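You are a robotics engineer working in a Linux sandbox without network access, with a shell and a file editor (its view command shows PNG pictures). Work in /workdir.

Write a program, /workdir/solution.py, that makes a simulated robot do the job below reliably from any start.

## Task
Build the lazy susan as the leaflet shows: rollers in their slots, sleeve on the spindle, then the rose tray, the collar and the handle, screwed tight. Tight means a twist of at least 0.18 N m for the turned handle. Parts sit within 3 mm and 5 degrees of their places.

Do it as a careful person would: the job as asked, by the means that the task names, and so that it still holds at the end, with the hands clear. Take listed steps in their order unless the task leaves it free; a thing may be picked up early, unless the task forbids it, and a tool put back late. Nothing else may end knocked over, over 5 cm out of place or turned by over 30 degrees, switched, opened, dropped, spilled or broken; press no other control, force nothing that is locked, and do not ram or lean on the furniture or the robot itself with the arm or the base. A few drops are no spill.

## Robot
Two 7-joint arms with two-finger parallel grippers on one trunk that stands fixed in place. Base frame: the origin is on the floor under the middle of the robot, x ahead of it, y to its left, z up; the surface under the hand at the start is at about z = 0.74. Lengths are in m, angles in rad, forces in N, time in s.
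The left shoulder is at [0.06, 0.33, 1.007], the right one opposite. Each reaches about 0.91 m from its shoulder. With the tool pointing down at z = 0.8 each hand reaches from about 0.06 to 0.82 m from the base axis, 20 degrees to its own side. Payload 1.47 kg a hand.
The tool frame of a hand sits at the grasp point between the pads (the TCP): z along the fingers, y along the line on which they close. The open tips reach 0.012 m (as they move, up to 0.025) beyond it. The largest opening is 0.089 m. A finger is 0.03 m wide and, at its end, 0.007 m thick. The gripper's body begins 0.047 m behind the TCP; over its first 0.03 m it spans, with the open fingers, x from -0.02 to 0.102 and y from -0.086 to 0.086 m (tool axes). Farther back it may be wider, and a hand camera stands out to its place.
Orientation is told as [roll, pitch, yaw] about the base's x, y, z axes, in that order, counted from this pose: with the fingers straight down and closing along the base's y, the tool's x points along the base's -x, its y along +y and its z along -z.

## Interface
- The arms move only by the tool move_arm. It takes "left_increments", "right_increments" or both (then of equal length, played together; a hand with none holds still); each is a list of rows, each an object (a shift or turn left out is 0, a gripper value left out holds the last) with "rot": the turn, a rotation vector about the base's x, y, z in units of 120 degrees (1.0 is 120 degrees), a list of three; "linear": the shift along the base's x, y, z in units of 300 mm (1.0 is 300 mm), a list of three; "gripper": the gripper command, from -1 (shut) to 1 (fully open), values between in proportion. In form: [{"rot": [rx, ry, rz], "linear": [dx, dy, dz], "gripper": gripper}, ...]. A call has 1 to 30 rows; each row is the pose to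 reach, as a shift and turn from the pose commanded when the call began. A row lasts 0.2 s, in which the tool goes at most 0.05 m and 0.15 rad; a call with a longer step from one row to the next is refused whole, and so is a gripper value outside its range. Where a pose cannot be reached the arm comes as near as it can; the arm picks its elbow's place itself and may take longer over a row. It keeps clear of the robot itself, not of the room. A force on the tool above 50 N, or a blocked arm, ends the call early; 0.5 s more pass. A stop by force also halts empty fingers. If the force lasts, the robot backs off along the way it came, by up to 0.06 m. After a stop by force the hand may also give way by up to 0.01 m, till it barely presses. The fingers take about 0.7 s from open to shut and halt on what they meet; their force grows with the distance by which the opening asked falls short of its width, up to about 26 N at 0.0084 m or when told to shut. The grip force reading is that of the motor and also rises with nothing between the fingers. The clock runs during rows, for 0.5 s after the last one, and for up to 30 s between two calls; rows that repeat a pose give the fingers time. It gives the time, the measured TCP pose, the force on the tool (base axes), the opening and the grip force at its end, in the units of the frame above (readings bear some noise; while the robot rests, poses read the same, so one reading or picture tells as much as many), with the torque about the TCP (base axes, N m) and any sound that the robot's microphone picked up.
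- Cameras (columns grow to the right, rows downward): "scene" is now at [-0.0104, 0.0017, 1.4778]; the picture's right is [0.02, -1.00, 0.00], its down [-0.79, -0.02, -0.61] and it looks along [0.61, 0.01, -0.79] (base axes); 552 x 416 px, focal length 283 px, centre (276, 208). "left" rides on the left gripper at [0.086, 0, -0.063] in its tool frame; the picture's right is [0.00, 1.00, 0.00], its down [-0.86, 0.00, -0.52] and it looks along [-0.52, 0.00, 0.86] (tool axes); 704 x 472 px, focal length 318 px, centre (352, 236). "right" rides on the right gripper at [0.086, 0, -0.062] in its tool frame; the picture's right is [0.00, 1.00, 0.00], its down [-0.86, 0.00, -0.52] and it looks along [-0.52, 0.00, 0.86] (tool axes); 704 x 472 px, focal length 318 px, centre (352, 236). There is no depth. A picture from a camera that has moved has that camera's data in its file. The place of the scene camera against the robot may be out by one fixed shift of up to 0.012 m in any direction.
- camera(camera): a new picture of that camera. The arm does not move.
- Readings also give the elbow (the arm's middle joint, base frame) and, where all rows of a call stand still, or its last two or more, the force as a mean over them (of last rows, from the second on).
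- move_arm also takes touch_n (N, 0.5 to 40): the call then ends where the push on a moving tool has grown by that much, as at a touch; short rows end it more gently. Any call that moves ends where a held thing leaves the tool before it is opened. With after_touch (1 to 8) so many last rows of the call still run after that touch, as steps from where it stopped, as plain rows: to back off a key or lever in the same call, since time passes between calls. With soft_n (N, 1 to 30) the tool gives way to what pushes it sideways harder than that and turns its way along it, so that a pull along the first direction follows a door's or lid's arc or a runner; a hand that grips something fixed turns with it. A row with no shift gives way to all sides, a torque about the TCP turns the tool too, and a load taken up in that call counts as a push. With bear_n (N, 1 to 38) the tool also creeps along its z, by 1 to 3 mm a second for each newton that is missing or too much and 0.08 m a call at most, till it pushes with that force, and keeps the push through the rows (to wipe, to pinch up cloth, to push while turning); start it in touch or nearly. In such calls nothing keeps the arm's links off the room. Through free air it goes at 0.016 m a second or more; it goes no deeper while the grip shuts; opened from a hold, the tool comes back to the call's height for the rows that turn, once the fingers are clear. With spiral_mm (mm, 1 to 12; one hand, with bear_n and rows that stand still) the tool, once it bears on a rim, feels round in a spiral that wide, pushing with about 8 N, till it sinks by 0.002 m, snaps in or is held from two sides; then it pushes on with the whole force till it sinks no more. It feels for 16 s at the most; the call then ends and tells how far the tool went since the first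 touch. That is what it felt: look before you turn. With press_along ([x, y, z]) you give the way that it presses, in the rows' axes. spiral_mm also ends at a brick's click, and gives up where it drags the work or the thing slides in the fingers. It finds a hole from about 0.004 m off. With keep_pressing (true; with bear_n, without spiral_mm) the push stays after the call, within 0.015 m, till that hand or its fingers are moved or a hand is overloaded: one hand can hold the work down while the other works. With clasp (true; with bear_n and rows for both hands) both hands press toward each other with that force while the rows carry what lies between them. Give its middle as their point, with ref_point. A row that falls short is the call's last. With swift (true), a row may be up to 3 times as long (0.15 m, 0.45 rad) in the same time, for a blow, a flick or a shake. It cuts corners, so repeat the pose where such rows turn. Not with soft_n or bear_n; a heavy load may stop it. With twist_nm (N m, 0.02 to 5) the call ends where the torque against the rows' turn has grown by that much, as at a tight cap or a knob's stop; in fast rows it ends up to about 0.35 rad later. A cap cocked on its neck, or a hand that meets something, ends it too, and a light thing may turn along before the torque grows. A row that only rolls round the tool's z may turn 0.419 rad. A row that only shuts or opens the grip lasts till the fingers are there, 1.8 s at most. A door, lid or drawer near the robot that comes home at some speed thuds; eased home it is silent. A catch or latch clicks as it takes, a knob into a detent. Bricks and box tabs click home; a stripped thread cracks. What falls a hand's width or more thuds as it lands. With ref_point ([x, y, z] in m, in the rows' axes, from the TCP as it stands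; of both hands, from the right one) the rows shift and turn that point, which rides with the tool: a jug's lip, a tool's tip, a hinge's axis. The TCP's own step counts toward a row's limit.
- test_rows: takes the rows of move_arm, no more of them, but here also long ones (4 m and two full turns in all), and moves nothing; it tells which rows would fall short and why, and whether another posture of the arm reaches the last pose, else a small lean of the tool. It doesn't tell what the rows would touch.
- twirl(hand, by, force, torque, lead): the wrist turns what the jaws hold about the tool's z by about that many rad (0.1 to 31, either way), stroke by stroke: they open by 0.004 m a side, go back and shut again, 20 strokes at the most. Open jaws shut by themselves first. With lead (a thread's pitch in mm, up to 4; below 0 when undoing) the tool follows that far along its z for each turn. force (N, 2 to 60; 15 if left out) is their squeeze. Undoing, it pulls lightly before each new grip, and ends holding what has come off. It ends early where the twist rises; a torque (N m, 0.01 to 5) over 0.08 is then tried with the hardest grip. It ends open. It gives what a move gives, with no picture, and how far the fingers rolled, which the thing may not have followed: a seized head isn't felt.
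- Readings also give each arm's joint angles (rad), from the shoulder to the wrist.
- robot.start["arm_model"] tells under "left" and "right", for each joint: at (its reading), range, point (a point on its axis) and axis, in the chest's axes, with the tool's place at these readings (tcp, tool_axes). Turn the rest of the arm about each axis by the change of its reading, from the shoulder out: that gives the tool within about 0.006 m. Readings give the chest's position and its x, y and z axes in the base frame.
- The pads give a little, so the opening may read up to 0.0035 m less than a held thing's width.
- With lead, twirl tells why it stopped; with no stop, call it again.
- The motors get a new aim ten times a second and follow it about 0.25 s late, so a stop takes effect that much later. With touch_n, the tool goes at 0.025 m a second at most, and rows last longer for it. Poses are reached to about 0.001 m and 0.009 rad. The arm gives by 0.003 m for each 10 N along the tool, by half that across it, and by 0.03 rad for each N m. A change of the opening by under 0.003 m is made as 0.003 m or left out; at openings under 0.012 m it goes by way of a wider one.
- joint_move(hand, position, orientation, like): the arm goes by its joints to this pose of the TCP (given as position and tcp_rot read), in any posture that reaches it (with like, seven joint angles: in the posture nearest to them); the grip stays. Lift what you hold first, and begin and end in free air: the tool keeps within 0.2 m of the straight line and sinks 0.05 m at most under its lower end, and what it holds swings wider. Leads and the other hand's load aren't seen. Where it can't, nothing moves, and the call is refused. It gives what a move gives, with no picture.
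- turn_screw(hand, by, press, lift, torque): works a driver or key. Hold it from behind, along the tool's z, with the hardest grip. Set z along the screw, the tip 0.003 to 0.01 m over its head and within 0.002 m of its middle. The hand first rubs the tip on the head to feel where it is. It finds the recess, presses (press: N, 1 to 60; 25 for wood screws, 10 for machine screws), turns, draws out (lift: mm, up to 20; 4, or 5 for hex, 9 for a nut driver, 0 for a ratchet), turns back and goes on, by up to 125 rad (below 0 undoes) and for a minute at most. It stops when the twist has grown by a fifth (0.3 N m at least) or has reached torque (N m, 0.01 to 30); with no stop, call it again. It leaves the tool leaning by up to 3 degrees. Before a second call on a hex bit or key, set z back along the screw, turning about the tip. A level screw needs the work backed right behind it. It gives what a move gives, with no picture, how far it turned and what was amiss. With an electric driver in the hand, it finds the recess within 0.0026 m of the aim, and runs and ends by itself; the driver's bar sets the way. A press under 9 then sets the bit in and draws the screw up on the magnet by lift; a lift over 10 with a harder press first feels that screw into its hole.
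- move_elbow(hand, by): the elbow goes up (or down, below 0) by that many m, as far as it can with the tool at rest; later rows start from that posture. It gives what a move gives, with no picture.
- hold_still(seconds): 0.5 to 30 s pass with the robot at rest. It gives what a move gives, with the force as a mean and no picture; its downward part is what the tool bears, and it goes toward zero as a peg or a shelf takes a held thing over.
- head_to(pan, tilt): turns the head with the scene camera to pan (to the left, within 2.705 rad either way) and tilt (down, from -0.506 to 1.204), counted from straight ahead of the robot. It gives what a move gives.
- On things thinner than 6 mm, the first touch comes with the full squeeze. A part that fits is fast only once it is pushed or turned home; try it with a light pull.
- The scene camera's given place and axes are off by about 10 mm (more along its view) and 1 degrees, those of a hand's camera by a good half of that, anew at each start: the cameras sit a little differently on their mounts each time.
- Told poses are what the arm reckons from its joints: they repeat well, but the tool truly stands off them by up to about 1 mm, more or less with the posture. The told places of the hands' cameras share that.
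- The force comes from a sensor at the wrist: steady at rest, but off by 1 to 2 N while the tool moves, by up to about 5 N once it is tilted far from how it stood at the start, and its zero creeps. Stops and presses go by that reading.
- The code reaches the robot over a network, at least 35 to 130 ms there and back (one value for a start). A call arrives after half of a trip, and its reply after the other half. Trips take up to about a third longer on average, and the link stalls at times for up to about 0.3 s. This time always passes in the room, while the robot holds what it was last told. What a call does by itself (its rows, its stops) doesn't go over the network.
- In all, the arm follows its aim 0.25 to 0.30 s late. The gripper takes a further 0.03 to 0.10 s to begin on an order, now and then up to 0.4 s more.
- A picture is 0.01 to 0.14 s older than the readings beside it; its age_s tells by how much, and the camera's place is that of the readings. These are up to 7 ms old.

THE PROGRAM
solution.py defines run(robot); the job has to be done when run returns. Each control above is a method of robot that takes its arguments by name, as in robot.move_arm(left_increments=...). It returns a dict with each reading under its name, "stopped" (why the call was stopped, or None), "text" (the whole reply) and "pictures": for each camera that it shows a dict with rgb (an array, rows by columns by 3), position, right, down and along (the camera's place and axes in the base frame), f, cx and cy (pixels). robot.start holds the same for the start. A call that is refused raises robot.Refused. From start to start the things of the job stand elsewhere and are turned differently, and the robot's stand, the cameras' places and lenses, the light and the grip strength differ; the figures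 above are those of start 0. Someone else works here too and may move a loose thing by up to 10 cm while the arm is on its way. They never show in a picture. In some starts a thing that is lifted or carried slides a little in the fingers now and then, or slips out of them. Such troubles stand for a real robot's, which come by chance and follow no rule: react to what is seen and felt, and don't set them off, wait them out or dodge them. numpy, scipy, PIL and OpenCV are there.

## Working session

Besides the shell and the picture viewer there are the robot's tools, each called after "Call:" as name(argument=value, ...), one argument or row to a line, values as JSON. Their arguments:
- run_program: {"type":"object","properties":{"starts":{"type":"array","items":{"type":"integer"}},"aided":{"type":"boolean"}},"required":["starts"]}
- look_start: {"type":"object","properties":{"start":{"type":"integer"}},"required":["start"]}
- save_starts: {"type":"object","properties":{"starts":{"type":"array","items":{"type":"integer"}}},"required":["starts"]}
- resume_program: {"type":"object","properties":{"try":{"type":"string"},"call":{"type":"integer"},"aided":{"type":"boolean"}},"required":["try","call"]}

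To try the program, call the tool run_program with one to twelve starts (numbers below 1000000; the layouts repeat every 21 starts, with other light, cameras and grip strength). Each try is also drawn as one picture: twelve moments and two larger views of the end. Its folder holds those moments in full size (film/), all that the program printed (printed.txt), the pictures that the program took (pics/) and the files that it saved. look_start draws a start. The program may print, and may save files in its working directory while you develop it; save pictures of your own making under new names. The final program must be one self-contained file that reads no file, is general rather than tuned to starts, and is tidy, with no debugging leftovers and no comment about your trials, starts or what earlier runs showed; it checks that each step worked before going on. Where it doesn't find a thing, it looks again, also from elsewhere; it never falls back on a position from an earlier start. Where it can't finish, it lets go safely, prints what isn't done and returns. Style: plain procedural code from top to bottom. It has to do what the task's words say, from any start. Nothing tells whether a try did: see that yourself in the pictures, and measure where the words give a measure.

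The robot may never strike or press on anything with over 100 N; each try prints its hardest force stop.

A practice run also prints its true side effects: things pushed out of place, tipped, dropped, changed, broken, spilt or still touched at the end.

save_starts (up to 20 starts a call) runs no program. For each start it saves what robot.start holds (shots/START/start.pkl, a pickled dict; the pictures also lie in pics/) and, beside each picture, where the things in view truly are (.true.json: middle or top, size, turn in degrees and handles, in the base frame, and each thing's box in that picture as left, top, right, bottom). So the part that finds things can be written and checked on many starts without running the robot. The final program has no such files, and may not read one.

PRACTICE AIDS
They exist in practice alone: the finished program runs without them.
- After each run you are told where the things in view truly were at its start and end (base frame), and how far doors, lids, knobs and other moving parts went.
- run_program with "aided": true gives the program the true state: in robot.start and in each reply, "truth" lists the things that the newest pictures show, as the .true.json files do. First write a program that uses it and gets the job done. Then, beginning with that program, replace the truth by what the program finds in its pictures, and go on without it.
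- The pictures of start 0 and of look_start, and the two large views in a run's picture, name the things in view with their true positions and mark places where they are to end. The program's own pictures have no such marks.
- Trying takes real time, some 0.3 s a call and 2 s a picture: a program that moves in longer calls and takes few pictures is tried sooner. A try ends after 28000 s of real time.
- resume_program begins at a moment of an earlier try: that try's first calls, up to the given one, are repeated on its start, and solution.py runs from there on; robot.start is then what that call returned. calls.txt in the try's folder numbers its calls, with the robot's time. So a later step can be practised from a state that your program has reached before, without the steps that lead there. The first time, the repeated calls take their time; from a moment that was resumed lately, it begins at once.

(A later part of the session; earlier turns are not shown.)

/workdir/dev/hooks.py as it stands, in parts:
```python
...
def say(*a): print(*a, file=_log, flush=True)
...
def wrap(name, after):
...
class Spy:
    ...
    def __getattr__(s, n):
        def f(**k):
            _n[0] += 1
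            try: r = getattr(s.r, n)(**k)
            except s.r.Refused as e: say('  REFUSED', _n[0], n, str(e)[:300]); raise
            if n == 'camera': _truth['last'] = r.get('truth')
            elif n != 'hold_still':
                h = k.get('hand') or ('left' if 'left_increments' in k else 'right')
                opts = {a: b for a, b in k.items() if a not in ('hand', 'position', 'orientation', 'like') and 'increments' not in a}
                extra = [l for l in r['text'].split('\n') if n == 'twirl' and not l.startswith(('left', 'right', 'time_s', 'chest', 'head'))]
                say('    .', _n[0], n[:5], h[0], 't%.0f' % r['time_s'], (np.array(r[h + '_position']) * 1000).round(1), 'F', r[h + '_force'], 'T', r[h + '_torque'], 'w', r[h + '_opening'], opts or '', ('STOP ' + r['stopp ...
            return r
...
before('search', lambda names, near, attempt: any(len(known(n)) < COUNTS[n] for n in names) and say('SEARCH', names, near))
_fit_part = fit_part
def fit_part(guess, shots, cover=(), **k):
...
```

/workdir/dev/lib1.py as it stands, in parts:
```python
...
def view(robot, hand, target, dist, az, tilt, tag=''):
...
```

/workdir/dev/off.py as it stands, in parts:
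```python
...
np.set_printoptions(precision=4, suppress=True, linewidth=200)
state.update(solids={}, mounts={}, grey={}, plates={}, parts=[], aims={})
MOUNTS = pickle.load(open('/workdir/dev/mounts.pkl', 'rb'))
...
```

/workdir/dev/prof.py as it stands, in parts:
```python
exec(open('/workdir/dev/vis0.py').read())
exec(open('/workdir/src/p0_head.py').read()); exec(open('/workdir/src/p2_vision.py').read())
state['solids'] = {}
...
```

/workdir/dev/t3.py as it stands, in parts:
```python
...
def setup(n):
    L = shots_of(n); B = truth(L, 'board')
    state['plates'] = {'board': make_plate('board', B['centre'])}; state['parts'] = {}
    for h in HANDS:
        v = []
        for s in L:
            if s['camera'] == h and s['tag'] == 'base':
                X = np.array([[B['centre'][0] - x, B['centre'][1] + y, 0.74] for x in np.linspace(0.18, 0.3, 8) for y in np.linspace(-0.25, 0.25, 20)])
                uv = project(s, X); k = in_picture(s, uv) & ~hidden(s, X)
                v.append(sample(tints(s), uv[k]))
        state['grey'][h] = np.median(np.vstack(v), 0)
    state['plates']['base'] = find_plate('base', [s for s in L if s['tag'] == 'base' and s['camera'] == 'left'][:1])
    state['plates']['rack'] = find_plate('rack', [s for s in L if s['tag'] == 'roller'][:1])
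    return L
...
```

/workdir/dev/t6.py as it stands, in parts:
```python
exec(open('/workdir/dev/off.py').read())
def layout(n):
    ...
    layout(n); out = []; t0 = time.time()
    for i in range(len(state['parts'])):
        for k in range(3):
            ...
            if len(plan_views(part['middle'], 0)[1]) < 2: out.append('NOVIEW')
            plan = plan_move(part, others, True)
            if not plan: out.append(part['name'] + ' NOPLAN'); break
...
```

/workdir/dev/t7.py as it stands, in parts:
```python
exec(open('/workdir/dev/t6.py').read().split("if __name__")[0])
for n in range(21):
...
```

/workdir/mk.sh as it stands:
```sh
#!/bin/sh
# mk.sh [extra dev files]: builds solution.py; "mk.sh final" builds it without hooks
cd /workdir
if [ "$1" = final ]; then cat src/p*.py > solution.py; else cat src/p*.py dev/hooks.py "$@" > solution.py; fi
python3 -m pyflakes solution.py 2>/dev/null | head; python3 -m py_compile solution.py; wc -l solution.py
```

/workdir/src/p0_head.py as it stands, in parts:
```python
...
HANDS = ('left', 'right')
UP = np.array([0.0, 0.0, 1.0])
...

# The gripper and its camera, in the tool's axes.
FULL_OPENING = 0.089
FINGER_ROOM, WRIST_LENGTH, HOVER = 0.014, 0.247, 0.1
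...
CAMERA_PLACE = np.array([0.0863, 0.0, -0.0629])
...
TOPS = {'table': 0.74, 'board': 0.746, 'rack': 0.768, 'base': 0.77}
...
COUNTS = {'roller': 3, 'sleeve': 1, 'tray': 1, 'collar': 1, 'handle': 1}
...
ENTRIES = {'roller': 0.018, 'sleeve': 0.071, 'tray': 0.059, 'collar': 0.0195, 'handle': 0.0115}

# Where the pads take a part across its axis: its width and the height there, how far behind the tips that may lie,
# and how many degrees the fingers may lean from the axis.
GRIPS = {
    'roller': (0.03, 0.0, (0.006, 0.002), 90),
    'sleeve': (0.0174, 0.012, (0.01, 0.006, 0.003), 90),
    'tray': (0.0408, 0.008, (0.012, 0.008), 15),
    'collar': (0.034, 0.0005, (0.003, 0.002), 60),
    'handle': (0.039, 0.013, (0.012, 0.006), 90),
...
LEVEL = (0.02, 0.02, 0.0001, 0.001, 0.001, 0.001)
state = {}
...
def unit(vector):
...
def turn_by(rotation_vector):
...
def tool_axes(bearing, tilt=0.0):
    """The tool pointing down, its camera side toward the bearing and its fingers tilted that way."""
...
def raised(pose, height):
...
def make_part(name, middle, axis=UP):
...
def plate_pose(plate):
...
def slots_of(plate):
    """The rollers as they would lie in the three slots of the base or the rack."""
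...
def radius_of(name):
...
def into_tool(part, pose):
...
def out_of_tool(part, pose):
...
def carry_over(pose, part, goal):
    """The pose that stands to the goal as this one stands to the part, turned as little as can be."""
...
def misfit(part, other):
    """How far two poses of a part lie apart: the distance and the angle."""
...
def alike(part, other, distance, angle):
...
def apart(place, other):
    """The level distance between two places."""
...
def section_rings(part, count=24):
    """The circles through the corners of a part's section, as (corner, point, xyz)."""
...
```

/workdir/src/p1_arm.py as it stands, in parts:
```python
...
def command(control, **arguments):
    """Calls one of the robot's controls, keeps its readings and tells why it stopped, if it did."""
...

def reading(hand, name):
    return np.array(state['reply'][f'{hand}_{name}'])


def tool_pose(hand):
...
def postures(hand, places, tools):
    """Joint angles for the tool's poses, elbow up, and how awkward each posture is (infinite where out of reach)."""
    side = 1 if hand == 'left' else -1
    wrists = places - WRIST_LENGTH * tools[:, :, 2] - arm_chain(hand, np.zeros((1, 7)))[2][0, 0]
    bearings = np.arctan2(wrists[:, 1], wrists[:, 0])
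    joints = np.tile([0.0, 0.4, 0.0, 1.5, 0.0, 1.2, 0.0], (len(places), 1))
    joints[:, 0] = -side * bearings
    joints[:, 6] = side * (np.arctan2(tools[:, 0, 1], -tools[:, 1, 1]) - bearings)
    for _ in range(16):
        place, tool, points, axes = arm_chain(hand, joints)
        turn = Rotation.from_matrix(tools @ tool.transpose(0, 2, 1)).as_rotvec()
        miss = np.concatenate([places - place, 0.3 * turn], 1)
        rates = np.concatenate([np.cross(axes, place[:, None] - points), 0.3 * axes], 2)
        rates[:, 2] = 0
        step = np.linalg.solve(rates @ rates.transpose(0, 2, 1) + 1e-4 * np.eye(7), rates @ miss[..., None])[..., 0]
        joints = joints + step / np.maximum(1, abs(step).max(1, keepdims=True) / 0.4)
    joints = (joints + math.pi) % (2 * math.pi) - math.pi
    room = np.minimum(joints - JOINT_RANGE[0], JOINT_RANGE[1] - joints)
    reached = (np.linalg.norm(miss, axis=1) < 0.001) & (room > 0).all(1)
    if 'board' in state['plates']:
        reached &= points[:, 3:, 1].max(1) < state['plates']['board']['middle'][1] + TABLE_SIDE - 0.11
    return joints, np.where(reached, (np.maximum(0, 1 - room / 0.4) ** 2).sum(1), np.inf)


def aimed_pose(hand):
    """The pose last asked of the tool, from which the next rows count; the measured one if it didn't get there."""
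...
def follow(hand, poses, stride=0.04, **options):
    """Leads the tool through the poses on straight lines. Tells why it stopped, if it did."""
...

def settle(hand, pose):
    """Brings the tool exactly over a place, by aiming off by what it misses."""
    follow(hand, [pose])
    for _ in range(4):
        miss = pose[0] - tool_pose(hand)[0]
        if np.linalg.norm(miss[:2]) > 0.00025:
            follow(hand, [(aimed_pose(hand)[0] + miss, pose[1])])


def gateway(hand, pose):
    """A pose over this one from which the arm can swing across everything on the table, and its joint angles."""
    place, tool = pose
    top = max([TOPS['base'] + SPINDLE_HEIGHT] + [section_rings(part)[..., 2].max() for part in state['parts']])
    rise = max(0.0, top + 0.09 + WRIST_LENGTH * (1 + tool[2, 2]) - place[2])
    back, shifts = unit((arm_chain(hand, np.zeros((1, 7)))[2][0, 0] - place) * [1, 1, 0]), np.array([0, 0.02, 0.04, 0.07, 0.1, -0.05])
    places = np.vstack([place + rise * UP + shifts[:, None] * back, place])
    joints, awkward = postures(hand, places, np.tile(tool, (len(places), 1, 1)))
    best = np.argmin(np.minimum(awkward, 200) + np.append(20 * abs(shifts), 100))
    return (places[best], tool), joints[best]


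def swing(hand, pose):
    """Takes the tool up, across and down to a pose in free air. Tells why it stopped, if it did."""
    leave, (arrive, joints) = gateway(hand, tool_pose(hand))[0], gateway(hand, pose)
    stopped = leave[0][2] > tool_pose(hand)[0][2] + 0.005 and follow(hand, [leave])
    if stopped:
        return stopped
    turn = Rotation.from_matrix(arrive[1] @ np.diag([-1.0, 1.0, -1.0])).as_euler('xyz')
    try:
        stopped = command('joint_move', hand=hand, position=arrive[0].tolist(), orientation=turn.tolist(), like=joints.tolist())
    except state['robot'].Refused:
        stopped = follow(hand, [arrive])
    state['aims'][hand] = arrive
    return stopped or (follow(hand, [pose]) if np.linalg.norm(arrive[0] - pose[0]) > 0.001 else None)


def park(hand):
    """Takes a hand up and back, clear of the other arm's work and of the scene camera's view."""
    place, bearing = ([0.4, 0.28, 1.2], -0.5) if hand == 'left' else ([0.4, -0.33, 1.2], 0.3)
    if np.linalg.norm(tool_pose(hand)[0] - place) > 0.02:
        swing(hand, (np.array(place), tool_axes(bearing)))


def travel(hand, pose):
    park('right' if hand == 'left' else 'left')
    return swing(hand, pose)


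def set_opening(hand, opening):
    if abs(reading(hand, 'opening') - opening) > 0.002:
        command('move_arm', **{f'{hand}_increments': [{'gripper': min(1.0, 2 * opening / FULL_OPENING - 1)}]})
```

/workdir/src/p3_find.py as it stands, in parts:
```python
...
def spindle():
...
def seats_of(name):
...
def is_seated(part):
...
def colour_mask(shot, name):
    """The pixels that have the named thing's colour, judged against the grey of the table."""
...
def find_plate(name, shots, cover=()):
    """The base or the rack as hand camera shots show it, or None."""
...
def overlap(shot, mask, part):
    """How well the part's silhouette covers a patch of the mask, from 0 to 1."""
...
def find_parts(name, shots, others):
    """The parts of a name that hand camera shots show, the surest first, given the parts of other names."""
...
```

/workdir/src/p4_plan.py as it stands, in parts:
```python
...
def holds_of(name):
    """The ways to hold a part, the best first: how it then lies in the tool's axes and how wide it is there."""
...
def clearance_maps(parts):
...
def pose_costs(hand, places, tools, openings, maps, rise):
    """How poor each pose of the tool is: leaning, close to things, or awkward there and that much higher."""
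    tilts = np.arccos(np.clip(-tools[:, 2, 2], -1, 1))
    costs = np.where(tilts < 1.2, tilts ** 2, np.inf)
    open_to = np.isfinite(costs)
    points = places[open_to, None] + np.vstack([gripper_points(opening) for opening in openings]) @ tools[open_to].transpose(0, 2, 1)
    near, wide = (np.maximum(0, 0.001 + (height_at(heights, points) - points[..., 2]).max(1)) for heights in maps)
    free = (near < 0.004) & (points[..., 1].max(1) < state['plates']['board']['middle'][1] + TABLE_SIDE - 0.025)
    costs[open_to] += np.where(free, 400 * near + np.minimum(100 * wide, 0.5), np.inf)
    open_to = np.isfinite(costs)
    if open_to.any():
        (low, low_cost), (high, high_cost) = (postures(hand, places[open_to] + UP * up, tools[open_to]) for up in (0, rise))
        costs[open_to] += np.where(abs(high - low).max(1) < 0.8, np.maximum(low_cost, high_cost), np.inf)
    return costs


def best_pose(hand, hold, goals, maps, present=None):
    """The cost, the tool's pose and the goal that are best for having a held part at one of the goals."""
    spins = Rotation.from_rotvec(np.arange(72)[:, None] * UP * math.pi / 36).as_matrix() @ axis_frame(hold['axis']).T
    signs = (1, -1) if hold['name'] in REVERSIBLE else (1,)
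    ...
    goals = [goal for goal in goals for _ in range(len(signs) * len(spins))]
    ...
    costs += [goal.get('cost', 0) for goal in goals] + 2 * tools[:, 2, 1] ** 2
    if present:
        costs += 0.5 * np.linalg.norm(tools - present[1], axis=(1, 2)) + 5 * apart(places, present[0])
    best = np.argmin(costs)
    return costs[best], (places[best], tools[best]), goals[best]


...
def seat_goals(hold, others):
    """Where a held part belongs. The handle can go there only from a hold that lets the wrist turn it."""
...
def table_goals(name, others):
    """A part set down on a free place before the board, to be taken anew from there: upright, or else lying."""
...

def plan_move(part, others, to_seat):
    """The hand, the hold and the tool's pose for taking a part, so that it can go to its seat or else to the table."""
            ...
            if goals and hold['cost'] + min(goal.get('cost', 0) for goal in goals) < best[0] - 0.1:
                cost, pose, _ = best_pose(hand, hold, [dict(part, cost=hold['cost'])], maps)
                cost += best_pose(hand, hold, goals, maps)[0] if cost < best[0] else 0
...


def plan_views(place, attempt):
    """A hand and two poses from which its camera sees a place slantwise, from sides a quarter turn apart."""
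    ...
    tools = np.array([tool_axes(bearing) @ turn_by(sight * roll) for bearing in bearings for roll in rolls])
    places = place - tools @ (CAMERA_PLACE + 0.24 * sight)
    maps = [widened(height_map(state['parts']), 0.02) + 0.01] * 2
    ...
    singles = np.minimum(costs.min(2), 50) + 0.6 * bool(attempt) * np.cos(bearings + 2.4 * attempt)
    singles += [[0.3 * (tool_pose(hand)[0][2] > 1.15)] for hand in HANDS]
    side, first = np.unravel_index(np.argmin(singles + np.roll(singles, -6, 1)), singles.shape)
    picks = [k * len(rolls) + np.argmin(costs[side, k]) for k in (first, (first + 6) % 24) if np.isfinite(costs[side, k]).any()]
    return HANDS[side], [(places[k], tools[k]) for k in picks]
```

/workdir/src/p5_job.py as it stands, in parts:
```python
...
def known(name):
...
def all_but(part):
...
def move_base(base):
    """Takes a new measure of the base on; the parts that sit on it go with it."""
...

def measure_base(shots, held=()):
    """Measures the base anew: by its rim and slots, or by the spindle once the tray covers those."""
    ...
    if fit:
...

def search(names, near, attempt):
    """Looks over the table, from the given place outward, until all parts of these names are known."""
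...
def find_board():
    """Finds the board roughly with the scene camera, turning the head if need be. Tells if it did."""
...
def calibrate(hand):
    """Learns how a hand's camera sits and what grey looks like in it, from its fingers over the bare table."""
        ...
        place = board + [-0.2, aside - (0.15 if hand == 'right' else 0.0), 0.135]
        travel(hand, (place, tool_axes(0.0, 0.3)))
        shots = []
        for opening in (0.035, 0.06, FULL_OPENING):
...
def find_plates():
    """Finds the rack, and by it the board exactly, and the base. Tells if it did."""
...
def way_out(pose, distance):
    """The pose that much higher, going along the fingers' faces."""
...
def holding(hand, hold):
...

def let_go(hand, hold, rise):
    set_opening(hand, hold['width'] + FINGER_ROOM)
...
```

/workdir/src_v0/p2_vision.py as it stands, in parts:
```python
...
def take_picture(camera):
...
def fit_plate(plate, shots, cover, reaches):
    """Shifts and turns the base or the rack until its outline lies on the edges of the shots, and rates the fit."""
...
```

```bash
cd /workdir; cat runs/$(ls runs | tail -1)/log.txt | grep -v "pic\|^$\|^right\|^left\|^chest\|^head" | sed -e 's/\[59[0-9. ]*10[0-9. ]*88\([0-9. ]*\)\]/z88\1/' | cut -c1-300
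```

```text
    . 1 twirl l t762 z889.7 F [-0.3, 0.8, -0.9] T [-0.12, -0.04, 0.0] w 0.0576 {'by': 31, 'force': 15, 'torque': 0.07, 'lead': 1.25}  ['fingers rolled: 16.232', 'strokes: 6']
    . 2 twirl l t830 z887.4 F [-0.5, 0.4, -0.8] T [-0.04, -0.06, 0.01] w 0.0576 {'by': 31, 'force': 15, 'torque': 0.07, 'lead': 1.25}  ['fingers rolled: 16.057', 'strokes: 6']
    . 3 twirl l t867 z886.4 F [-0.3, 0.5, -1.1] T [-0.08, -0.03, 0.0] w 0.058 {'by': 31, 'force': 15, 'torque': 0.07, 'lead': 1.25} STOP the twist at the wrist rose to the torque asked for ['fingers rolled: 5.393', 'strokes: 4', 'stopped: the twist at the wrist rose to the torque asked for']
 TRUE [599, 103, 861] y-29 t0  TRUE   TRUE [599, 102, 801] y-170 t0 [0.001, -0.007, 1.45] [-0.08, -0.04, 0.0] -1.171
    . 6 move_ l t871 z886.3 F [-0.3, -0.1, -1.3] T [0.01, -0.04, 0.0] w 0.058   
    . 7 move_ l t873 z886.3 F [-0.6, -0.2, -1.1] T [0.0, -0.07, 0.02] w 0.0396   
 TRUE [599, 103, 861] y-29 t0  TRUE   TRUE [599, 102, 801] y-170 t0 [-0.002, -0.009, 0.276] [-0.03, -0.06, 0.01] -2.272
    . 10 move_ l t875 z886.3 F [-0.6, 0.2, -1.0] T [-0.06, -0.06, 0.19] w 0.0396   
    . 11 move_ l t876 z886.3 F [-0.5, 0.0, -1.1] T [-0.02, -0.05, 0.2] w 0.0396   
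    . 12 move_ l t877 z886.3 F [-0.7, 0.2, -1.5] T [-0.04, -0.08, 0.23] w 0.0396   
    . 13 move_ l t878 z886.3 F [-0.5, 0.2, -1.1] T [-0.04, -0.05, 0.25] w 0.0396   
    . 14 move_ l t879 z886.3 F [-0.6, 0.3, -1.2] T [-0.06, -0.05, 0.29] w 0.0396   
    . 15 move_ l t880 z886.3 F [-0.3, -0.1, -1.1] T [-0.04, -0.01, 0.32] w 0.0396   
 TRUE [599, 103, 861] y-37 t0  TRUE   TRUE [599, 102, 801] y-170 t0 [-0.002, -0.009, 0.139] [-0.01, -0.04, 0.25] -2.402
    . 18 move_ l t883 z886.3 F [-0.3, 0.2, -1.2] T [-0.04, -0.03, 0.0] w 0.0548   
 TRUE [599, 103, 861] y-37 t0  TRUE   TRUE [599, 102, 801] y-170 t0 [-0.002, -0.009, 0.131] [-0.03, -0.03, 0.0] -2.41
    . 21 move_ l t885 z886.5 F [-0.2, 0.5, -0.9] T [-0.07, -0.01, 0.0] w 0.0396   
    . 22 move_ l t886 z886.5 F [-0.2, 0.7, -1.2] T [-0.06, -0.04, -0.26] w 0.0396   
    . 23 move_ l t887 z886.5 F [-0.3, 0.7, -1.4] T [-0.08, -0.04, -0.19] w 0.0396   
    . 24 move_ l t888 z886.5 F [-0.3, 0.4, -1.1] T [-0.07, -0.03, -0.18] w 0.0396   
    . 25 move_ l t889 z886.5 F [-0.5, 0.2, -1.3] T [-0.02, -0.07, -0.13] w 0.0396   
    . 26 move_ l t890 z886.5 F [-0.3, 0.6, -0.9] T [-0.07, -0.01, -0.12] w 0.0396   
    . 27 move_ l t891 z886.5 F [-0.4, 0.6, -1.1] T [-0.07, -0.05, -0.09] w 0.0396   
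    . 28 move_ l t892 z886.5 F [-0.4, 0.3, -1.1] T [-0.02, -0.04, -0.09] w 0.0396   
    . 29 move_ l t893 z886.5 F [-0.6, 0.5, -0.9] T [-0.07, -0.06, -0.07] w 0.0396   
 TRUE [599, 103, 861] y-19 t0  TRUE   TRUE [599, 102, 801] y-170 t0 [-0.002, -0.009, 0.448] [-0.06, -0.05, -0.06] -2.11
    . 32 move_ l t896 z886.5 F [-0.5, 0.1, -1.1] T [-0.02, -0.06, 0.0] w 0.0548   
    . 33 twirl l t908 z886.7 F [-0.6, 0.3, -1.1] T [-0.04, -0.06, 0.0] w 0.058 {'by': 1.0, 'force': 26, 'torque': 0.26, 'lead': 1.25} STOP the twist at the wrist rose to the torque asked for ['fingers rolled: 0.192', 'strokes: 2', 'stopped: the twist at the wrist rose to the torque asked for']
 TRUE [599, 104, 861] y-38 t0  TRUE   TRUE [599, 103, 801] y-171 t0 [0.002, -0.009, 0.113] [-0.04, -0.05, 0.0] -2.426
    . 36 move_ l t911 z886.9 F [-0.4, 0.2, -1.0] T [-0.02, -0.05, 0.01] w 0.0396   
    . 37 move_ l t912 z886.9 F [-0.2, 0.7, -0.9] T [-0.04, -0.05, -0.25] w 0.0396   
    . 38 move_ l t913 z886.9 F [-0.4, 0.9, -1.2] T [-0.08, -0.05, -0.24] w 0.0396   
    . 39 move_ l t914 z886.9 F [-0.4, 0.6, -1.1] T [-0.05, -0.04, -0.19] w 0.0396   
    . 40 move_ l t915 z886.9 F [-0.3, 0.5, -1.2] T [-0.08, -0.04, -0.13] w 0.0396   
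    . 41 move_ l t916 z886.9 F [-0.3, 0.5, -1.2] T [-0.08, -0.03, -0.12] w 0.0396   
    . 42 move_ l t917 z886.9 F [-0.3, 0.4, -1.2] T [-0.04, -0.04, -0.09] w 0.0396   
    . 43 move_ l t918 z886.9 F [-0.2, 0.6, -1.2] T [-0.06, -0.04, -0.11] w 0.0396   
    . 44 move_ l t919 z886.9 F [-0.4, 0.4, -1.1] T [-0.03, -0.06, -0.11] w 0.0396   
 TRUE [599, 103, 861] y-25 t0  TRUE   TRUE [599, 103, 801] y-171 t0 [0.002, -0.009, 0.353] [-0.05, -0.09, -0.08] -2.201
    . 47 move_ l t925 z886.8 F [-1.1, 0.8, -0.7] T [-0.06, -0.05, -0.03] w 0.0396 {'bear_n': 8, 'twist_nm': 0.26} STOP stopped in row 11 (left hand): the torque grew by the amount asked; the commanded pose is now the measured one 
 TRUE [599, 103, 861] y-35 t0  TRUE   TRUE [599, 103, 801] y-171 t0 [0.002, -0.014, 0.164] [-0.06, -0.06, -0.02] -2.374
```

```bash
cd /workdir && L=runs/010_start13/log.txt; for k in sleeve tray collar roller; do n=$(grep -n "work_in $k" $L | head -1 | cut -d: -f1); sed -n "$n,$((n+12))p" $L | grep "work_in\|touch_n\|bear_n" | cut -c1-215; done; grep -c . runs/010_start13/calls.txt; sed -n '58p;109p;153p;197p;242p;286p;328p;452p' runs/010_start13/calls.txt
```

```text
  work_in sleeve [599.4 103.2 795.3] az0 tilt0.0 q0.00 o0.00 drop None tcp [599.2 102.3 823.1] tilt0
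    . 227 move_ r t336 [599.3 102.7 874.4] F [-0.1, 0.1, 0.2] T [0.02, -0.03, 0.0] w 0.0173 {'touch_n': 4} STOP stopped in row 15 (right hand): the force on the tool changed by as much as was asked; the commanded po
    . 228 move_ r t343 [598.2 104.4 822.8] F [-0.8, -0.2, 0.8] T [-0.03, -0.08, 0.01] w 0.0173 {'bear_n': 8, 'spiral_mm': 3, 'press_along': [0, 0, -1]} STOP stopped in row 3 (right hand): it sank and bears again, or
    . 229 move_ r t344 [598.3 104.4 822.8] F [-0.9, -0.1, 0.5] T [-0.01, -0.07, 0.0] w 0.0173 {'touch_n': 4}  
  work_in tray [598.6 103.8 800.8] az0 tilt0.0 q0.00 o0.00 drop None tcp [598.4 103.8 820. ] tilt2
    . 271 move_ l t412 [598.4 103.9 858.4] F [-0.3, 0.2, -3.6] T [-0.01, -0.04, 0.0] w 0.0396 {'touch_n': 4} STOP stopped in row 15 (left hand): the force on the tool changed by as much as was asked; the commanded p
    . 272 move_ l t432 [600.5 103.8 818.5] F [-6.2, 2.2, 7.8] T [0.11, -0.07, -0.01] w 0.0396 {'bear_n': 8, 'spiral_mm': 3, 'press_along': [0, 0, -1]}  
    . 273 move_ l t432 [600.5 103.6 818.5] F [-2.3, 0.5, 3.5] T [0.02, 0.07, -0.01] w 0.0396 {'touch_n': 4}  
  work_in collar [598.9 103.4 825.3] az0 tilt0.0 q0.00 o0.00 drop None tcp [597.7 102.8 847.4] tilt2
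    . 315 move_ l t502 [597.3 102.8 847. ] F [-0.2, 0.3, -0.9] T [-0.06, -0.03, -0.01] w 0.034 {'touch_n': 4}  
  work_in roller [590.5  42.5 767.5] az-98 tilt90.0 q0.00 o0.00 drop 0.001 tcp [585.9  43.2 804.5] tilt20
    . 96 move_ r t128 [585.4  43.3 806.3] F [-1.7, 1.0, 1.9] T [-0.16, -0.06, -0.08] w 0.0139 {'touch_n': 4}  
1663
58 72.0 s camera
109 153.1 s camera
153 221.9 s camera
197 285.2 s camera
242 369.3 s camera
286 449.5 s camera
328 519.8 s camera
452 697.8 s move_arm
```

```bash
cd /workdir && python3 - <<'E'
p='src/p0_head.py'; s=open(p).read()
s=s.replace("""# The gripper and its camera, in the tool's axes.""","""# Where a hand waits, clear of the other arm's work and of the scene camera's view.
PARKS = {'left': np.array([0.24, 0.33, 1.05]), 'right': np.array([0.24, -0.38, 1.05])}

# The gripper and its camera, in the tool's axes.""")
s=s.replace("""# Where the pads take a part across its axis""","""# The handle's thread: its pitch, how far above the seat it begins, and the twists in N m that mean snug and tight.
THREAD_PITCH, THREAD_START, SNUG_TWIST, TIGHT_TWIST = 0.00125, 0.0085, 0.07, 0.28

# Where the pads take a part across its axis""")
open(p,'w').write(s)

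p='src/p1_arm.py'; s=open(p).read()
a=s.index("def settle("); b=s.index("def gateway(")
s=s[:a]+s[b:]
s=s.replace("""def reading(hand, name):""","""def other_hand(hand):
    return 'right' if hand == 'left' else 'left'


def reading(hand, name):""")
s=s.replace("""    if 'board' in state['plates']:
""","""    forearm_and_hand = np.stack([(points[:, 3] + points[:, 5]) / 2, points[:, 5], places], 1)
    reached &= apart(forearm_and_hand, PARKS[other_hand(hand)]).min(1) > 0.26
    if 'board' in state['plates']:
""")
s=s.replace("""    rise = max(0.0, top + 0.09 + WRIST""","""    load = 0.035 * (reading(hand, 'opening') < 0.08)
    rise = max(0.0, top + 0.055 + load + WRIST""")
a=s.index("def park(");b=s.index("def set_opening(")
s=s[:a]+'''def park(hand):
    if np.linalg.norm(tool_pose(hand)[0] - PARKS[hand]) > 0.02:
        swing(hand, (PARKS[hand], tool_axes(0.0)))


def travel(hand, pose):
    """Swings a hand to a pose with the other one out of the way. Tells if it got there."""
    park(other_hand(hand))
    swing(hand, pose)
    return np.linalg.norm(tool_pose(hand)[0] - pose[0]) < 0.01


'''+s[b:]
s=s.replace("""    return stopped or (follow(hand, [pose]) if np.linalg.norm(arrive[0] - pose[0]) > 0.001 else None)
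""","""    if not stopped and np.linalg.norm(arrive[0] - pose[0]) > 0.001:
        follow(hand, [pose])
""").replace("""    stopped = leave[0][2] > tool_pose(hand)[0][2] + 0.005 and follow(hand, [leave])
    if stopped:
        return stopped
""","""    if leave[0][2] > tool_pose(hand)[0][2] + 0.005 and follow(hand, [leave]):
        return
""").replace("to a pose in free air. Tells why it stopped, if it did.","to a pose in free air.")
open(p,'w').write(s)

p='src/p4_plan.py'; s=open(p).read()
s=s.replace("""        costs[open_to] += np.where(abs(high - low).max(1) < 0.8, np.maximum(low_cost, high_cost), np.inf)
""","""        way = abs(high - reading(hand, 'joint angles')).max(1)
        costs[open_to] += np.where(abs(high - low).max(1) < 0.8, np.maximum(low_cost, high_cost) + 0.05 * way, np.inf)
""").replace("leaning, close to things, or awkward there and that much higher.","leaning, close to things, far to go, or awkward there and that much higher.")
s=s.replace("def best_pose(hand, hold, goals, maps, present=None):","def best_pose(hand, hold, goals, maps, chance=0.0):")
s=s.replace("""    if present:
        costs += 0.5 * np.linalg.norm(tools - present[1], axis=(1, 2)) + 5 * apart(places, present[0])
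""","""    costs += chance * (state['dice'].random() + np.cos(state['dice'].uniform(0, 2 * math.pi) + np.arange(len(costs)) * math.pi / 36) + 1)
""").replace("""    \"\"\"The cost, the tool's pose and the goal that are best for having a held part at one of the goals.\"\"\"""","""    \"\"\"The cost, the tool's pose and the goal that are best for having a held part at one of the goals.

    Chance stirs the costs, so that a second attempt goes another way.
    \"\"\"""")
s=s.replace("def plan_move(part, others, to_seat):","def plan_move(part, others, to_seat, chance):")
s=s.replace("[dict(part, cost=hold['cost'])], maps)","[dict(part, cost=hold['cost'])], maps, chance)")
s=s.replace("""def plan_views(place, attempt):""","""def destination(hand, hold, to_seat):
    \"\"\"The tool's pose and the goal for a part that is in the hand: its seat if that can be done, else the table.\"\"\"
    parts = state['parts']
    maps = clearance_maps(parts)
    for goals in (seat_goals(hold, parts) if to_seat else [], table_goals(hold['name'], parts)):
        cost, pose, goal = best_pose(hand, hold, goals, maps) if goals else (np.inf, None, None)
        if np.isfinite(cost):
            return pose, goal
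    return None, None


def plan_views(place, attempt):""")
s=s.replace("    places = place - tools @ (CAMERA_PLACE + 0.24 * sight)","    places = np.maximum(place, TOPS['base'] * UP - 9 * (1 - UP)) - tools @ (CAMERA_PLACE + 0.24 * sight)")
s=s.replace("np.maximum(place, TOPS['base'] * UP - 9 * (1 - UP))","np.append(place[:2], max(place[2], TOPS['base']))")
s=s.replace("""    singles += [[0.3 * (tool_pose(hand)[0][2] > 1.15)] for hand in HANDS]
""","""    singles += [[0.1 * (apart(tool_pose(hand)[0], PARKS[hand]) < 0.02)] for hand in HANDS]
""")
s=s.replace("""    return HANDS[side], [(places[k], tools[k]) for k in picks]""","""    picks.sort(key=lambda k: costs[side].ravel()[k])
    return HANDS[side], [(places[k], tools[k]) for k in picks]""")
open(p,'w').write(s)

p='src/p5_job.py'; s=open(p).read()
a=s.index("def measure_base("); b=s.index("def search(")
s=s[:a]+'''def on_spindle(part, slack):
    """Whether a part stands upright at a height where only the spindle can carry it, and within slack of it."""
    rise = part['middle'] - seats_of(part['name'])[0]['middle']
    return np.linalg.norm(rise[:2]) < slack and -0.004 < rise[2] < ENTRIES[part['name']] + 0.002 and part['axis'][2] > 0.99


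def measure_base(shots, held=()):
    """Measures the base anew: by its rim and slots, or by the spindle once the tray covers those."""
    base, cover = state['plates']['base'], [*state['parts'], *held]
    if not any(on_spindle(tray, 0.02) for tray in known('tray')):
        fit = fit_plate(base, shots, [spindle(), *cover], (8, 5, 3, 2, 2))
        fit = fit if fit['quality'] > 0.8 else find_plate('base', shots, cover)
        if fit:
            move_base(fit)
    elif not held:
        for tray in find_parts('tray', shots, []):
            if on_spindle(tray, 0.15):
                guess = make_part('spindle', np.append(tray['middle'][:2], spindle()['middle'][2]))
                fit = fit_part(guess, shots, cover, doubt=(0.002, 0.002, *LEVEL[2:]), reaches=(5, 3, 2))
                move_base(dict(base, middle=np.append((fit if fit['quality'] > 0.5 else guess)['middle'][:2], base['middle'][2])))


def shots_of_place(place, attempt=0):
    hand, poses = plan_views(place, attempt)
    shots = []
    for pose in poses:
        if travel(hand, pose):
            set_opening(hand, FULL_OPENING)
            shots.append(take_picture(hand))
    return shots


def observe(place, names, attempt=0):
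    """Looks at a place from two sides and brings what is known of the named parts, and of the base, up to date."""
    shots = shots_of_place(place, attempt)
    if shots and apart(place, state['plates']['base']['middle']) < 0.1:
        measure_base(shots)
    for name in names if shots else ():
        others = [part for part in state['parts'] if part['name'] != name]
        found = [dict(part, off_centre=apart(part['middle'], place)) for part in find_parts(name, shots, others)]
        kept = [part for part in known(name)
                if apart(part['middle'], place) > 0.08 and all(misfit(part, other)[0] > 0.02 for other in found)]
        state['parts'] = others + (found + kept)[:COUNTS[name]]


'''+s[b:]
s=s.replace("""        travel(hand, (place, tool_axes(0.0, 0.3)))
        shots = []""","""        travel(hand, (place, tool_axes(0.0, 0.3)))
        shots = []""")
s=s[:s.index("def let_go(")]+'''def let_go(hand, hold, rise=HOVER):
    set_opening(hand, hold['width'] + FINGER_ROOM)
    pose = aimed_pose(hand)
    follow(hand, [way_out(pose, 0.025), raised(pose, rise)], stride=0.02)


def lower(hand, pose, stride):
    """Feels its way down to a pose and tells by how much it stayed above it."""
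    follow(hand, [pose], stride=stride, touch_n=4)
    return tool_pose(hand)[0][2] - pose[0][2]


def last_look(hand, part):
    """The part as the hand sees it from just above, or None if it isn't there any more."""
    shot = take_picture(hand)
    if any(alike(part, slot, 0.002, 0.05) for slot in slots_of(state['plates']['rack'])):
        return part if overlap(shot, colour_mask(shot, 'roller'), part) > 0.3 else None
    seen = fit_part(part, [shot], all_but(part), doubt=(0.003, 0.003, 0.0001, 0.005, 0.005, 0.005), reaches=(8, 5, 3, 2))
    return seen if seen['quality'] > 0.35 and alike(part, seen, 0.004, 0.1) else None


def reach_round(part, hand, hold, pose, trusted):
    """Brings the open fingers round a part. Gives the tool's pose, or None after backing off."""
    rise = 0.03 if on_spindle(part, 0.004) and part['name'] == 'handle' else HOVER
    if not travel(hand, raised(pose, rise)):
        return None
    set_opening(hand, hold['width'] + FINGER_ROOM)
    blocked = follow(hand, [way_out(pose, min(rise, 0.05))], stride=0.02, touch_n=6)
    seen = None if blocked else last_look(hand, part) or (part if trusted else None)
    if seen:
        pose = carry_over(pose, part, seen)
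        follow(hand, [way_out(pose, 0.025)], stride=0.01, touch_n=4)
        if lower(hand, pose, 0.003) < 0.002:
            return pose
    let_go(hand, hold, rise)
    return None


def pick_up(part, hand, hold, pose, trusted):
    """Takes a part and lifts it. Tells if it is in the hand."""
    pose = reach_round(part, hand, hold, pose, trusted)
    if not pose:
        return False
    set_opening(hand, 0.0)
    if not holding(hand, hold):
        let_go(hand, hold)
        return False
    state['parts'] = all_but(part)
    follow(hand, [way_out(pose, 0.025), raised(pose, HOVER)], stride=0.015)
    return holding(hand, hold)


def measure_hold(shot, hold):
    """How a part lies in the hand now: between the pads it can have slid down and swung."""
    tool, part = shot['pose'][1], out_of_tool(hold, shot['pose'])
    contact = part['middle'] + GRIPS[part['name']][1] * part['axis']
    by_faces = abs(hold['axis'][1]) > 0.9
    guesses = []
    for slide, turn in itertools.product((0, 0.004, 0.008), (0,) if by_faces else (0, 0.15, -0.15, 0.3, -0.3)):
        swung = turn_by(turn * tool[:, 1])
        guesses.append(dict(part, middle=contact + swung @ (part['middle'] - contact) - slide * UP, axis=swung @ part['axis']))
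    across = np.column_stack([unit(np.cross(tool[:, 1], UP)), tool[:, 1], unit(UP - tool[2, 1] * tool[:, 1])])
    doubt = (0.0001, 0.0001, 0.003, 0.002, 0.002, 0.002) if by_faces else (0.0004, 0.0002, 0.003, 0.02, 0.003, 0.02)
    fits = [fit_part(guess, [shot], doubt=doubt, doubt_axes=across, reaches=(8, 5, 3, 2)) for guess in guesses]
    best = max(fits, key=lambda fit: fit['quality'] - 10 * misfit(fit, part)[0] - 0.5 * misfit(fit, part)[1])
    if misfit(best, part)[1] < 0.035:
        best['axis'] = part['axis']
    return into_tool(best, shot['pose']) if best['quality'] > 0.45 else hold


def work_in(hand, pose, goal):
    """Lowers a held part into its slot or onto the spindle, feeling for the hole where it meets a rim. Tells if it went in."""
    name = goal['name']
    follow(hand, [raised(pose, ENTRIES[name] - goal.get('drop', 0) + 0.004)], stride=0.01, touch_n=4)
    enough = (THREAD_START + ENTRIES[name]) / 2 if name == 'handle' else 0.002
    for spirals_left in (2, 1, 0):
        place, tool = aimed_pose(hand)
        short = lower(hand, (np.append(place[:2], pose[0][2]), tool), 0.002)
        if short < enough or not spirals_left:
            return short < enough
        command('move_arm', **{f'{hand}_increments': [{}] * 3}, bear_n=8, spiral_mm=3, press_along=[0, 0, -1])
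        state['aims'][hand] = None


def tighten(hand, tool):
    """Turns the snug handle on in small steps, bearing down a little, until the wrist feels that it is tight."""
    follow(hand, [(tool_pose(hand)[0], tool)])
    command('hold_still', seconds=0.5)
    slack = reading(hand, 'torque')[2]
    set_opening(hand, 0.0)
    for _ in range(24):
        place, tool = aimed_pose(hand)
        follow(hand, [(place - 0.0001 * UP, turn_by(-0.02 * UP) @ tool)])
        if reading(hand, 'torque')[2] - slack > TIGHT_TWIST:
            return True
    return False


def screw(hand, height):
    """Runs the handle down its thread from that height over the seat and tightens it."""
    tool, lead = tool_pose(hand)[1], 1000 * THREAD_PITCH
    for _ in range(6):
        stopped = command('twirl', hand=hand, by=16.0, force=15, torque=SNUG_TWIST, lead=lead)
        height -= THREAD_PITCH * state['reply']['fingers rolled'] / (2 * math.pi)
        if stopped and 'twist' in stopped and height > 0.003:
            # It binds too early, so the thread is given another start.
            command('twirl', hand=hand, by=-3.0, force=26, lead=-lead)
            height += THREAD_PITCH * 3.0 / (2 * math.pi)
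        elif stopped or height < -0.004:
            state['tight'] = bool(stopped) and 'twist' in stopped and tighten(hand, tool)
            return


def put_down_here(hand, hold):
    """Lowers a held part onto whatever is under it and lets go."""
    place, tool = tool_pose(hand)
    lower(hand, (np.append(place[:2], TOPS['table']), tool), 0.004)
    let_go(hand, hold)


def carry(hand, hold, to_seat):
    """Brings a held part to its seat, or else sets it on the table. Tells where to look for it, and how often it balked."""
    name, balks = hold['name'], 0
    for rounds_left in range(6, -1, -1):
        pose, goal = destination(hand, hold, to_seat and balks < 2 and rounds_left > 1)
        hover = pose and raised(pose, goal.get('hover', HOVER))
        arrived = pose and travel(hand, hover)
        if arrived and goal['kind'] == 'slot' and holding(hand, hold):
            follow(hand, [raised(pose, 0.035)], stride=0.02, touch_n=6)
        if not (arrived and holding(hand, hold)):
            break
        shot, base, planned = take_picture(hand), state['plates']['base'], hold
        hold = measure_hold(shot, hold)
        if goal['kind'] != 'table' and name != 'tray':
            measure_base([shot], [out_of_tool(hold, shot['pose'])])
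            goal = out_of_tool(into_tool(goal, plate_pose(base)), plate_pose(state['plates']['base']))
        as_planned = alike(hold, planned, 0.003, 0.06) and apart(base['middle'], state['plates']['base']['middle']) < 0.005
        if as_planned or not rounds_left:
            pose = carry_over(pose, out_of_tool(hold, pose), goal)
            if goal['kind'] == 'table':
                follow(hand, [raised(pose, 0.012)], stride=0.02, touch_n=4)
                lower(hand, raised(pose, -0.002 * (not goal['drop'])), 0.002)
            if goal['kind'] == 'table' or work_in(hand, pose, goal):
                if name == 'handle' and goal['kind'] == 'spindle':
                    screw(hand, THREAD_START)
                let_go(hand, hold, goal.get('hover', HOVER))
                state['parts'].append(make_part(name, goal['middle'] - UP * goal.get('drop', 0), goal['axis']))
                return goal['middle'], balks
            balks += 1
        follow(hand, [(np.append(tool_pose(hand)[0][:2], hover[0][2]), pose[1])], stride=0.01)
    if holding(hand, hold):
        put_down_here(hand, hold)
    return np.append(tool_pose(hand)[0][:2], TOPS['base']), balks


def screw_on(handle):
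    """Takes hold of a handle that is on the spindle already, and screws it tight."""
    hold, maps = holds_of('handle')[0], clearance_maps(all_but(handle))
    goals = [dict(handle, axis=UP, hover=0.03)]
    cost, pose, hand = min(((*best_pose(hand, hold, goals, maps)[:2], hand) for hand in HANDS), key=lambda choice: choice[0])
    if np.isfinite(cost) and reach_round(handle, hand, hold, pose, True):
        screw(hand, (handle['middle'] - seats_of('handle')[0]['middle'])[2])
        let_go(hand, hold, 0.03)


# ---------------------------------------------------------------- the job

def is_done(name):
    return sum(map(is_seated, known(name))) == COUNTS[name] and (name != 'handle' or state['tight'])


def next_part(name):
    """The part to move next for a step: the farthest loose one, or first one that the tray would come down over."""
    middle = state['plates']['base']['middle']
    in_the_way = [part for part in known('collar') + known('handle')
                  if name == 'tray' and apart(section_rings(part), middle).min() < radius_of('tray') + 0.015]
    loose = [part for part in known(name) if not is_seated(part) or name == 'handle']
    return next(iter(in_the_way + sorted(loose, key=lambda part: -part['middle'][0])), None)


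def advance(name, attempt):
    """One go at the step of that name, and a look at what came of it."""
    part, base = next_part(name), state['plates']['base']['middle']
    place, misses = part['middle'] if part else base, 0
    if part and part['name'] == 'handle' and on_spindle(part, 0.004):
        screw_on(part)
    elif part and part.get('off_centre', 1.0) < 0.13:
        misses = sum(other['name'] == part['name'] and alike(part, other, 0.004, 0.2) for other in state['taken'])
        state['taken'].append(dict(part))
        plan = plan_move(part, all_but(part), part['name'] == name, 0.3 * misses)
        if plan and pick_up(part, *plan, misses > 0):
            place, balks = carry(*plan[:2], part['name'] == name)
            if balks > 1:
                observe(base, ['roller', 'sleeve'] if name == 'tray' else [], attempt)
    name = part['name'] if part else name
    observe(np.append(base[:2], place[2]) if apart(place, base) < 0.07 else place, [name], misses)
    search([name], place, attempt + 1)


def build():
    for hand in HANDS:
        park(hand)
    if not find_board():
        return
    for hand in ('right', 'left'):
        calibrate(hand)
    if not find_plates():
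        return
    board = state['plates']['board']['middle']
    observe(board + [-0.04, 0.26, 0.0], ['tray'])
    observe(board + [0.0, -0.25, 0.0], ['roller', 'sleeve', 'collar', 'handle'])
    attempts, fruitless = dict.fromkeys(COUNTS, 0), 0
    while fruitless < 3:
        name = next((name for name in COUNTS if not is_done(name)), None)
        if name is None or attempts[name] >= 7 + 3 * COUNTS[name]:
            return
        advance(name, attempts[name])
        attempts[name] += 1
        fruitless = fruitless + 1 if len(known(name)) < COUNTS[name] else 0


def run(robot):
    state.update(robot=robot, reply=robot.start, dice=np.random.default_rng(0), solids={}, mounts={}, grey={}, aims={},
                 plates={}, parts=[], taken=[], tight=False)
    build()
    for hand in HANDS:
        park(hand)
    undone = [name for name in COUNTS if 'base' not in state['plates'] or not is_done(name)]
    if undone:
        print('Not done:', ', '.join(undone))
'''
open(p,'w').write(s)
p='dev/off.py'; s=open(p).read()
s=s.replace("parts=[], aims={})","parts=[], aims={}, taken=[], dice=np.random.default_rng(0))")
open(p,'w').write(s)
p='dev/t6.py'; s=open(p).read()
s=s.replace("plan_move(part, others, True)","plan_move(part, others, True, 0)").replace("    for i in range(len(state['parts'])):","    for h in HANDS:\n        q, c = postures(h, PARKS[h][None], tool_axes(0.0)[None]); state['reply'] = dict(state['reply'], **{h + '_joint angles': q[0], h + '_position': PARKS[h]})\n        if n < 1 or not np.isfinite(c): print(q, c)\n    for i in [2, 1, 0] + list(range(3, len(state['parts']))):")
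open(p,'w').write(s)
p='dev/hooks.py'; s=open(p).read()
s=s.replace("_fit_part = fit_part","wrap('tighten', lambda r, *a: say('  TIGHT' if r else '  NOT TIGHT', state['reply'][a[0] + '_torque']))\nwrap('last_look', lambda r, *a: r is None and say('  LAST LOOK FAILED'))\n_fit_part = fit_part")
s=s.replace("if n == 'twirl' and not l.startswith(('left', 'right', 'time_s', 'chest', 'head'))]","if n == 'twirl' and not l.startswith(('left', 'right', 'time_s', 'chest', 'head'))]\n                if n == 'twirl' and 'fingers rolled' not in r: say('KEYS', list(r))")
s=s.replace("            _n[0] += 1\n","            _n[0] += 1\n            if _n[0] > 1100: raise RuntimeError('too many calls')\n")
open(p,'w').write(s)
E
./mk.sh; (OMP_NUM_THREADS=1 python3 dev/t6.py 0 7 8 9 10 > /tmp/c.txt 2>&1 &) ; OMP_NUM_THREADS=1 python3 dev/t6.py 18 11 19 16 > /tmp/b.txt 2>&1; sleep 10; cat /tmp/c.txt /tmp/b.txt; grep -o "twirl.*" runs/013_start13/calls.txt | head -1; head -3 runs/013_start13/printed.txt
```

```text
1431 solution.py
[[ 0.001  -1.0695  0.      2.5657  0.      1.6456  0.0005]] [0.7446]
[[-0.2718 -1.0438  0.      2.5576  0.0001  1.6278 -0.2714]] [0.6406]
0 16s rol r h0.0 0(0.1)> 20(0.4)d5 | rol r h0.0 0(0.1)> 20(0.5)d5 | rol r h0.2 0(0.1)> 10(0.3)d5 | sle r h0.2 15(0.2)> 15(0.7) | tra l h0.0 0(0.1)> 0(0.1) | col r h0.0 0(0.1)> 0(0.1) | han r h0.6 54(1.0)>TA 30(4.3)d0 | han l h0.0 0(0.1)> 0(0.1)
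7 15s rol r h0.0 0(0.1)> 15(0.4)d5 | rol r h0.0 0(0.1)> 15(0.4)d5 | rol l h0.0 0(0.1)> 20(0.4)d5 | sle l h0.2 15(0.2)> 15(0.6) | tra l h0.0 0(0.1)> 0(0.1) | col r h0.3 0(0.1)> 0(0.2) | han r h0.6 54(1.0)>TA 30(4.3)d0 | han l h0.0 0(0.1)> 0(0.1)
8 16s rol r h0.0 0(0.1)> 15(0.4)d5 | rol r h0.0 0(0.1)> 15(0.4)d5 | rol l h0.0 0(0.1)> 20(0.4)d5 | sle r h0.2 15(0.2)> 15(0.7) | tra l h0.0 0(0.1)> 0(0.1) | col l h0.0 0(0.6)> 0(0.1) | han r h0.3 36(0.5)>TA 30(4.4)d0 | han l h0.0 0(0.1)> 0(0.1)
9 17s rol r h0.0 0(0.1)> 20(0.4)d5 | rol l h0.0 0(0.1)> 20(0.4)d5 | rol l h0.0 0(0.1)> 20(0.4)d5 | sle l h0.0 0(0.1)> 0(0.6) | tra l h0.0 0(0.1)> 0(0.1) | col l h0.0 0(0.1)> 0(0.1) | han l h0.6 55(1.1)>TA 30(4.3)d0 | han l h0.0 0(0.1)> 0(0.1)
18 20s rol r h0.2 10(0.1)> 20(0.3)d3 | rol r h0.0 0(0.1)> 20(0.5)d5 | rol l h0.2 5(0.1)> 21(1.3)d8 | sle r h0.5 15(0.2)> 15(0.9) | tra l h0.0 0(0.1)> 0(0.2) | col l h1.3 30(1.0)> 30(0.4) | han r h0.7 39(0.6)>TA 45(4.7)d0 | han l h0.0 0(0.1)> 0(0.3)
11 19s rol r h0.2 5(0.1)> 15(0.3)d3 | rol r h0.0 0(0.1)> 15(0.4)d5 | rol l h0.2 10(0.4)> 20(0.4)d3 | sle r h0.2 15(0.2)> 15(0.7) | tra l h0.0 0(0.1)> 0(0.1) | col r h0.4 6(0.1)> 15(0.4) | han r h1.2 12(0.6)>TA 8(7.2)d0 | han l h0.6 54(1.0)>TA 30(4.3)d0 | han l h0.0 0(0.1)> 0(0.1)
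19 13s rol r h0.0 0(0.1)> 15(0.4)d5 | rol r h0.0 0(0.1)> 20(0.4)d5 | rol l h0.0 0(0.1)> 20(0.4)d5 | sle r h0.2 15(0.1)> 15(0.7) | tra l h0.0 0(0.1)> 0(0.1) | col r h0.3 0(0.1)> 0(0.3) | han r h0.0 0(0.1)>TA 0(4.1)d0 | han l h0.0 0(0.1)> 0(0.1)
16 14s rol r h0.0 0(0.1)> 20(0.4)d5 | rol l h0.0 0(0.1)> 15(0.4)d5 | rol l h0.0 0(0.1)> 15(0.4)d5 | sle r h0.0 0(0.1)> 0(0.6) | tra l h0.0 0(0.1)> 0(0.1) | col r h0.0 0(0.1)> 0(0.1) | han r h0.7 39(0.6)>TA 45(4.8)d0 | han l h0.0 0(0.1)> 0(0.1)
twirl
```

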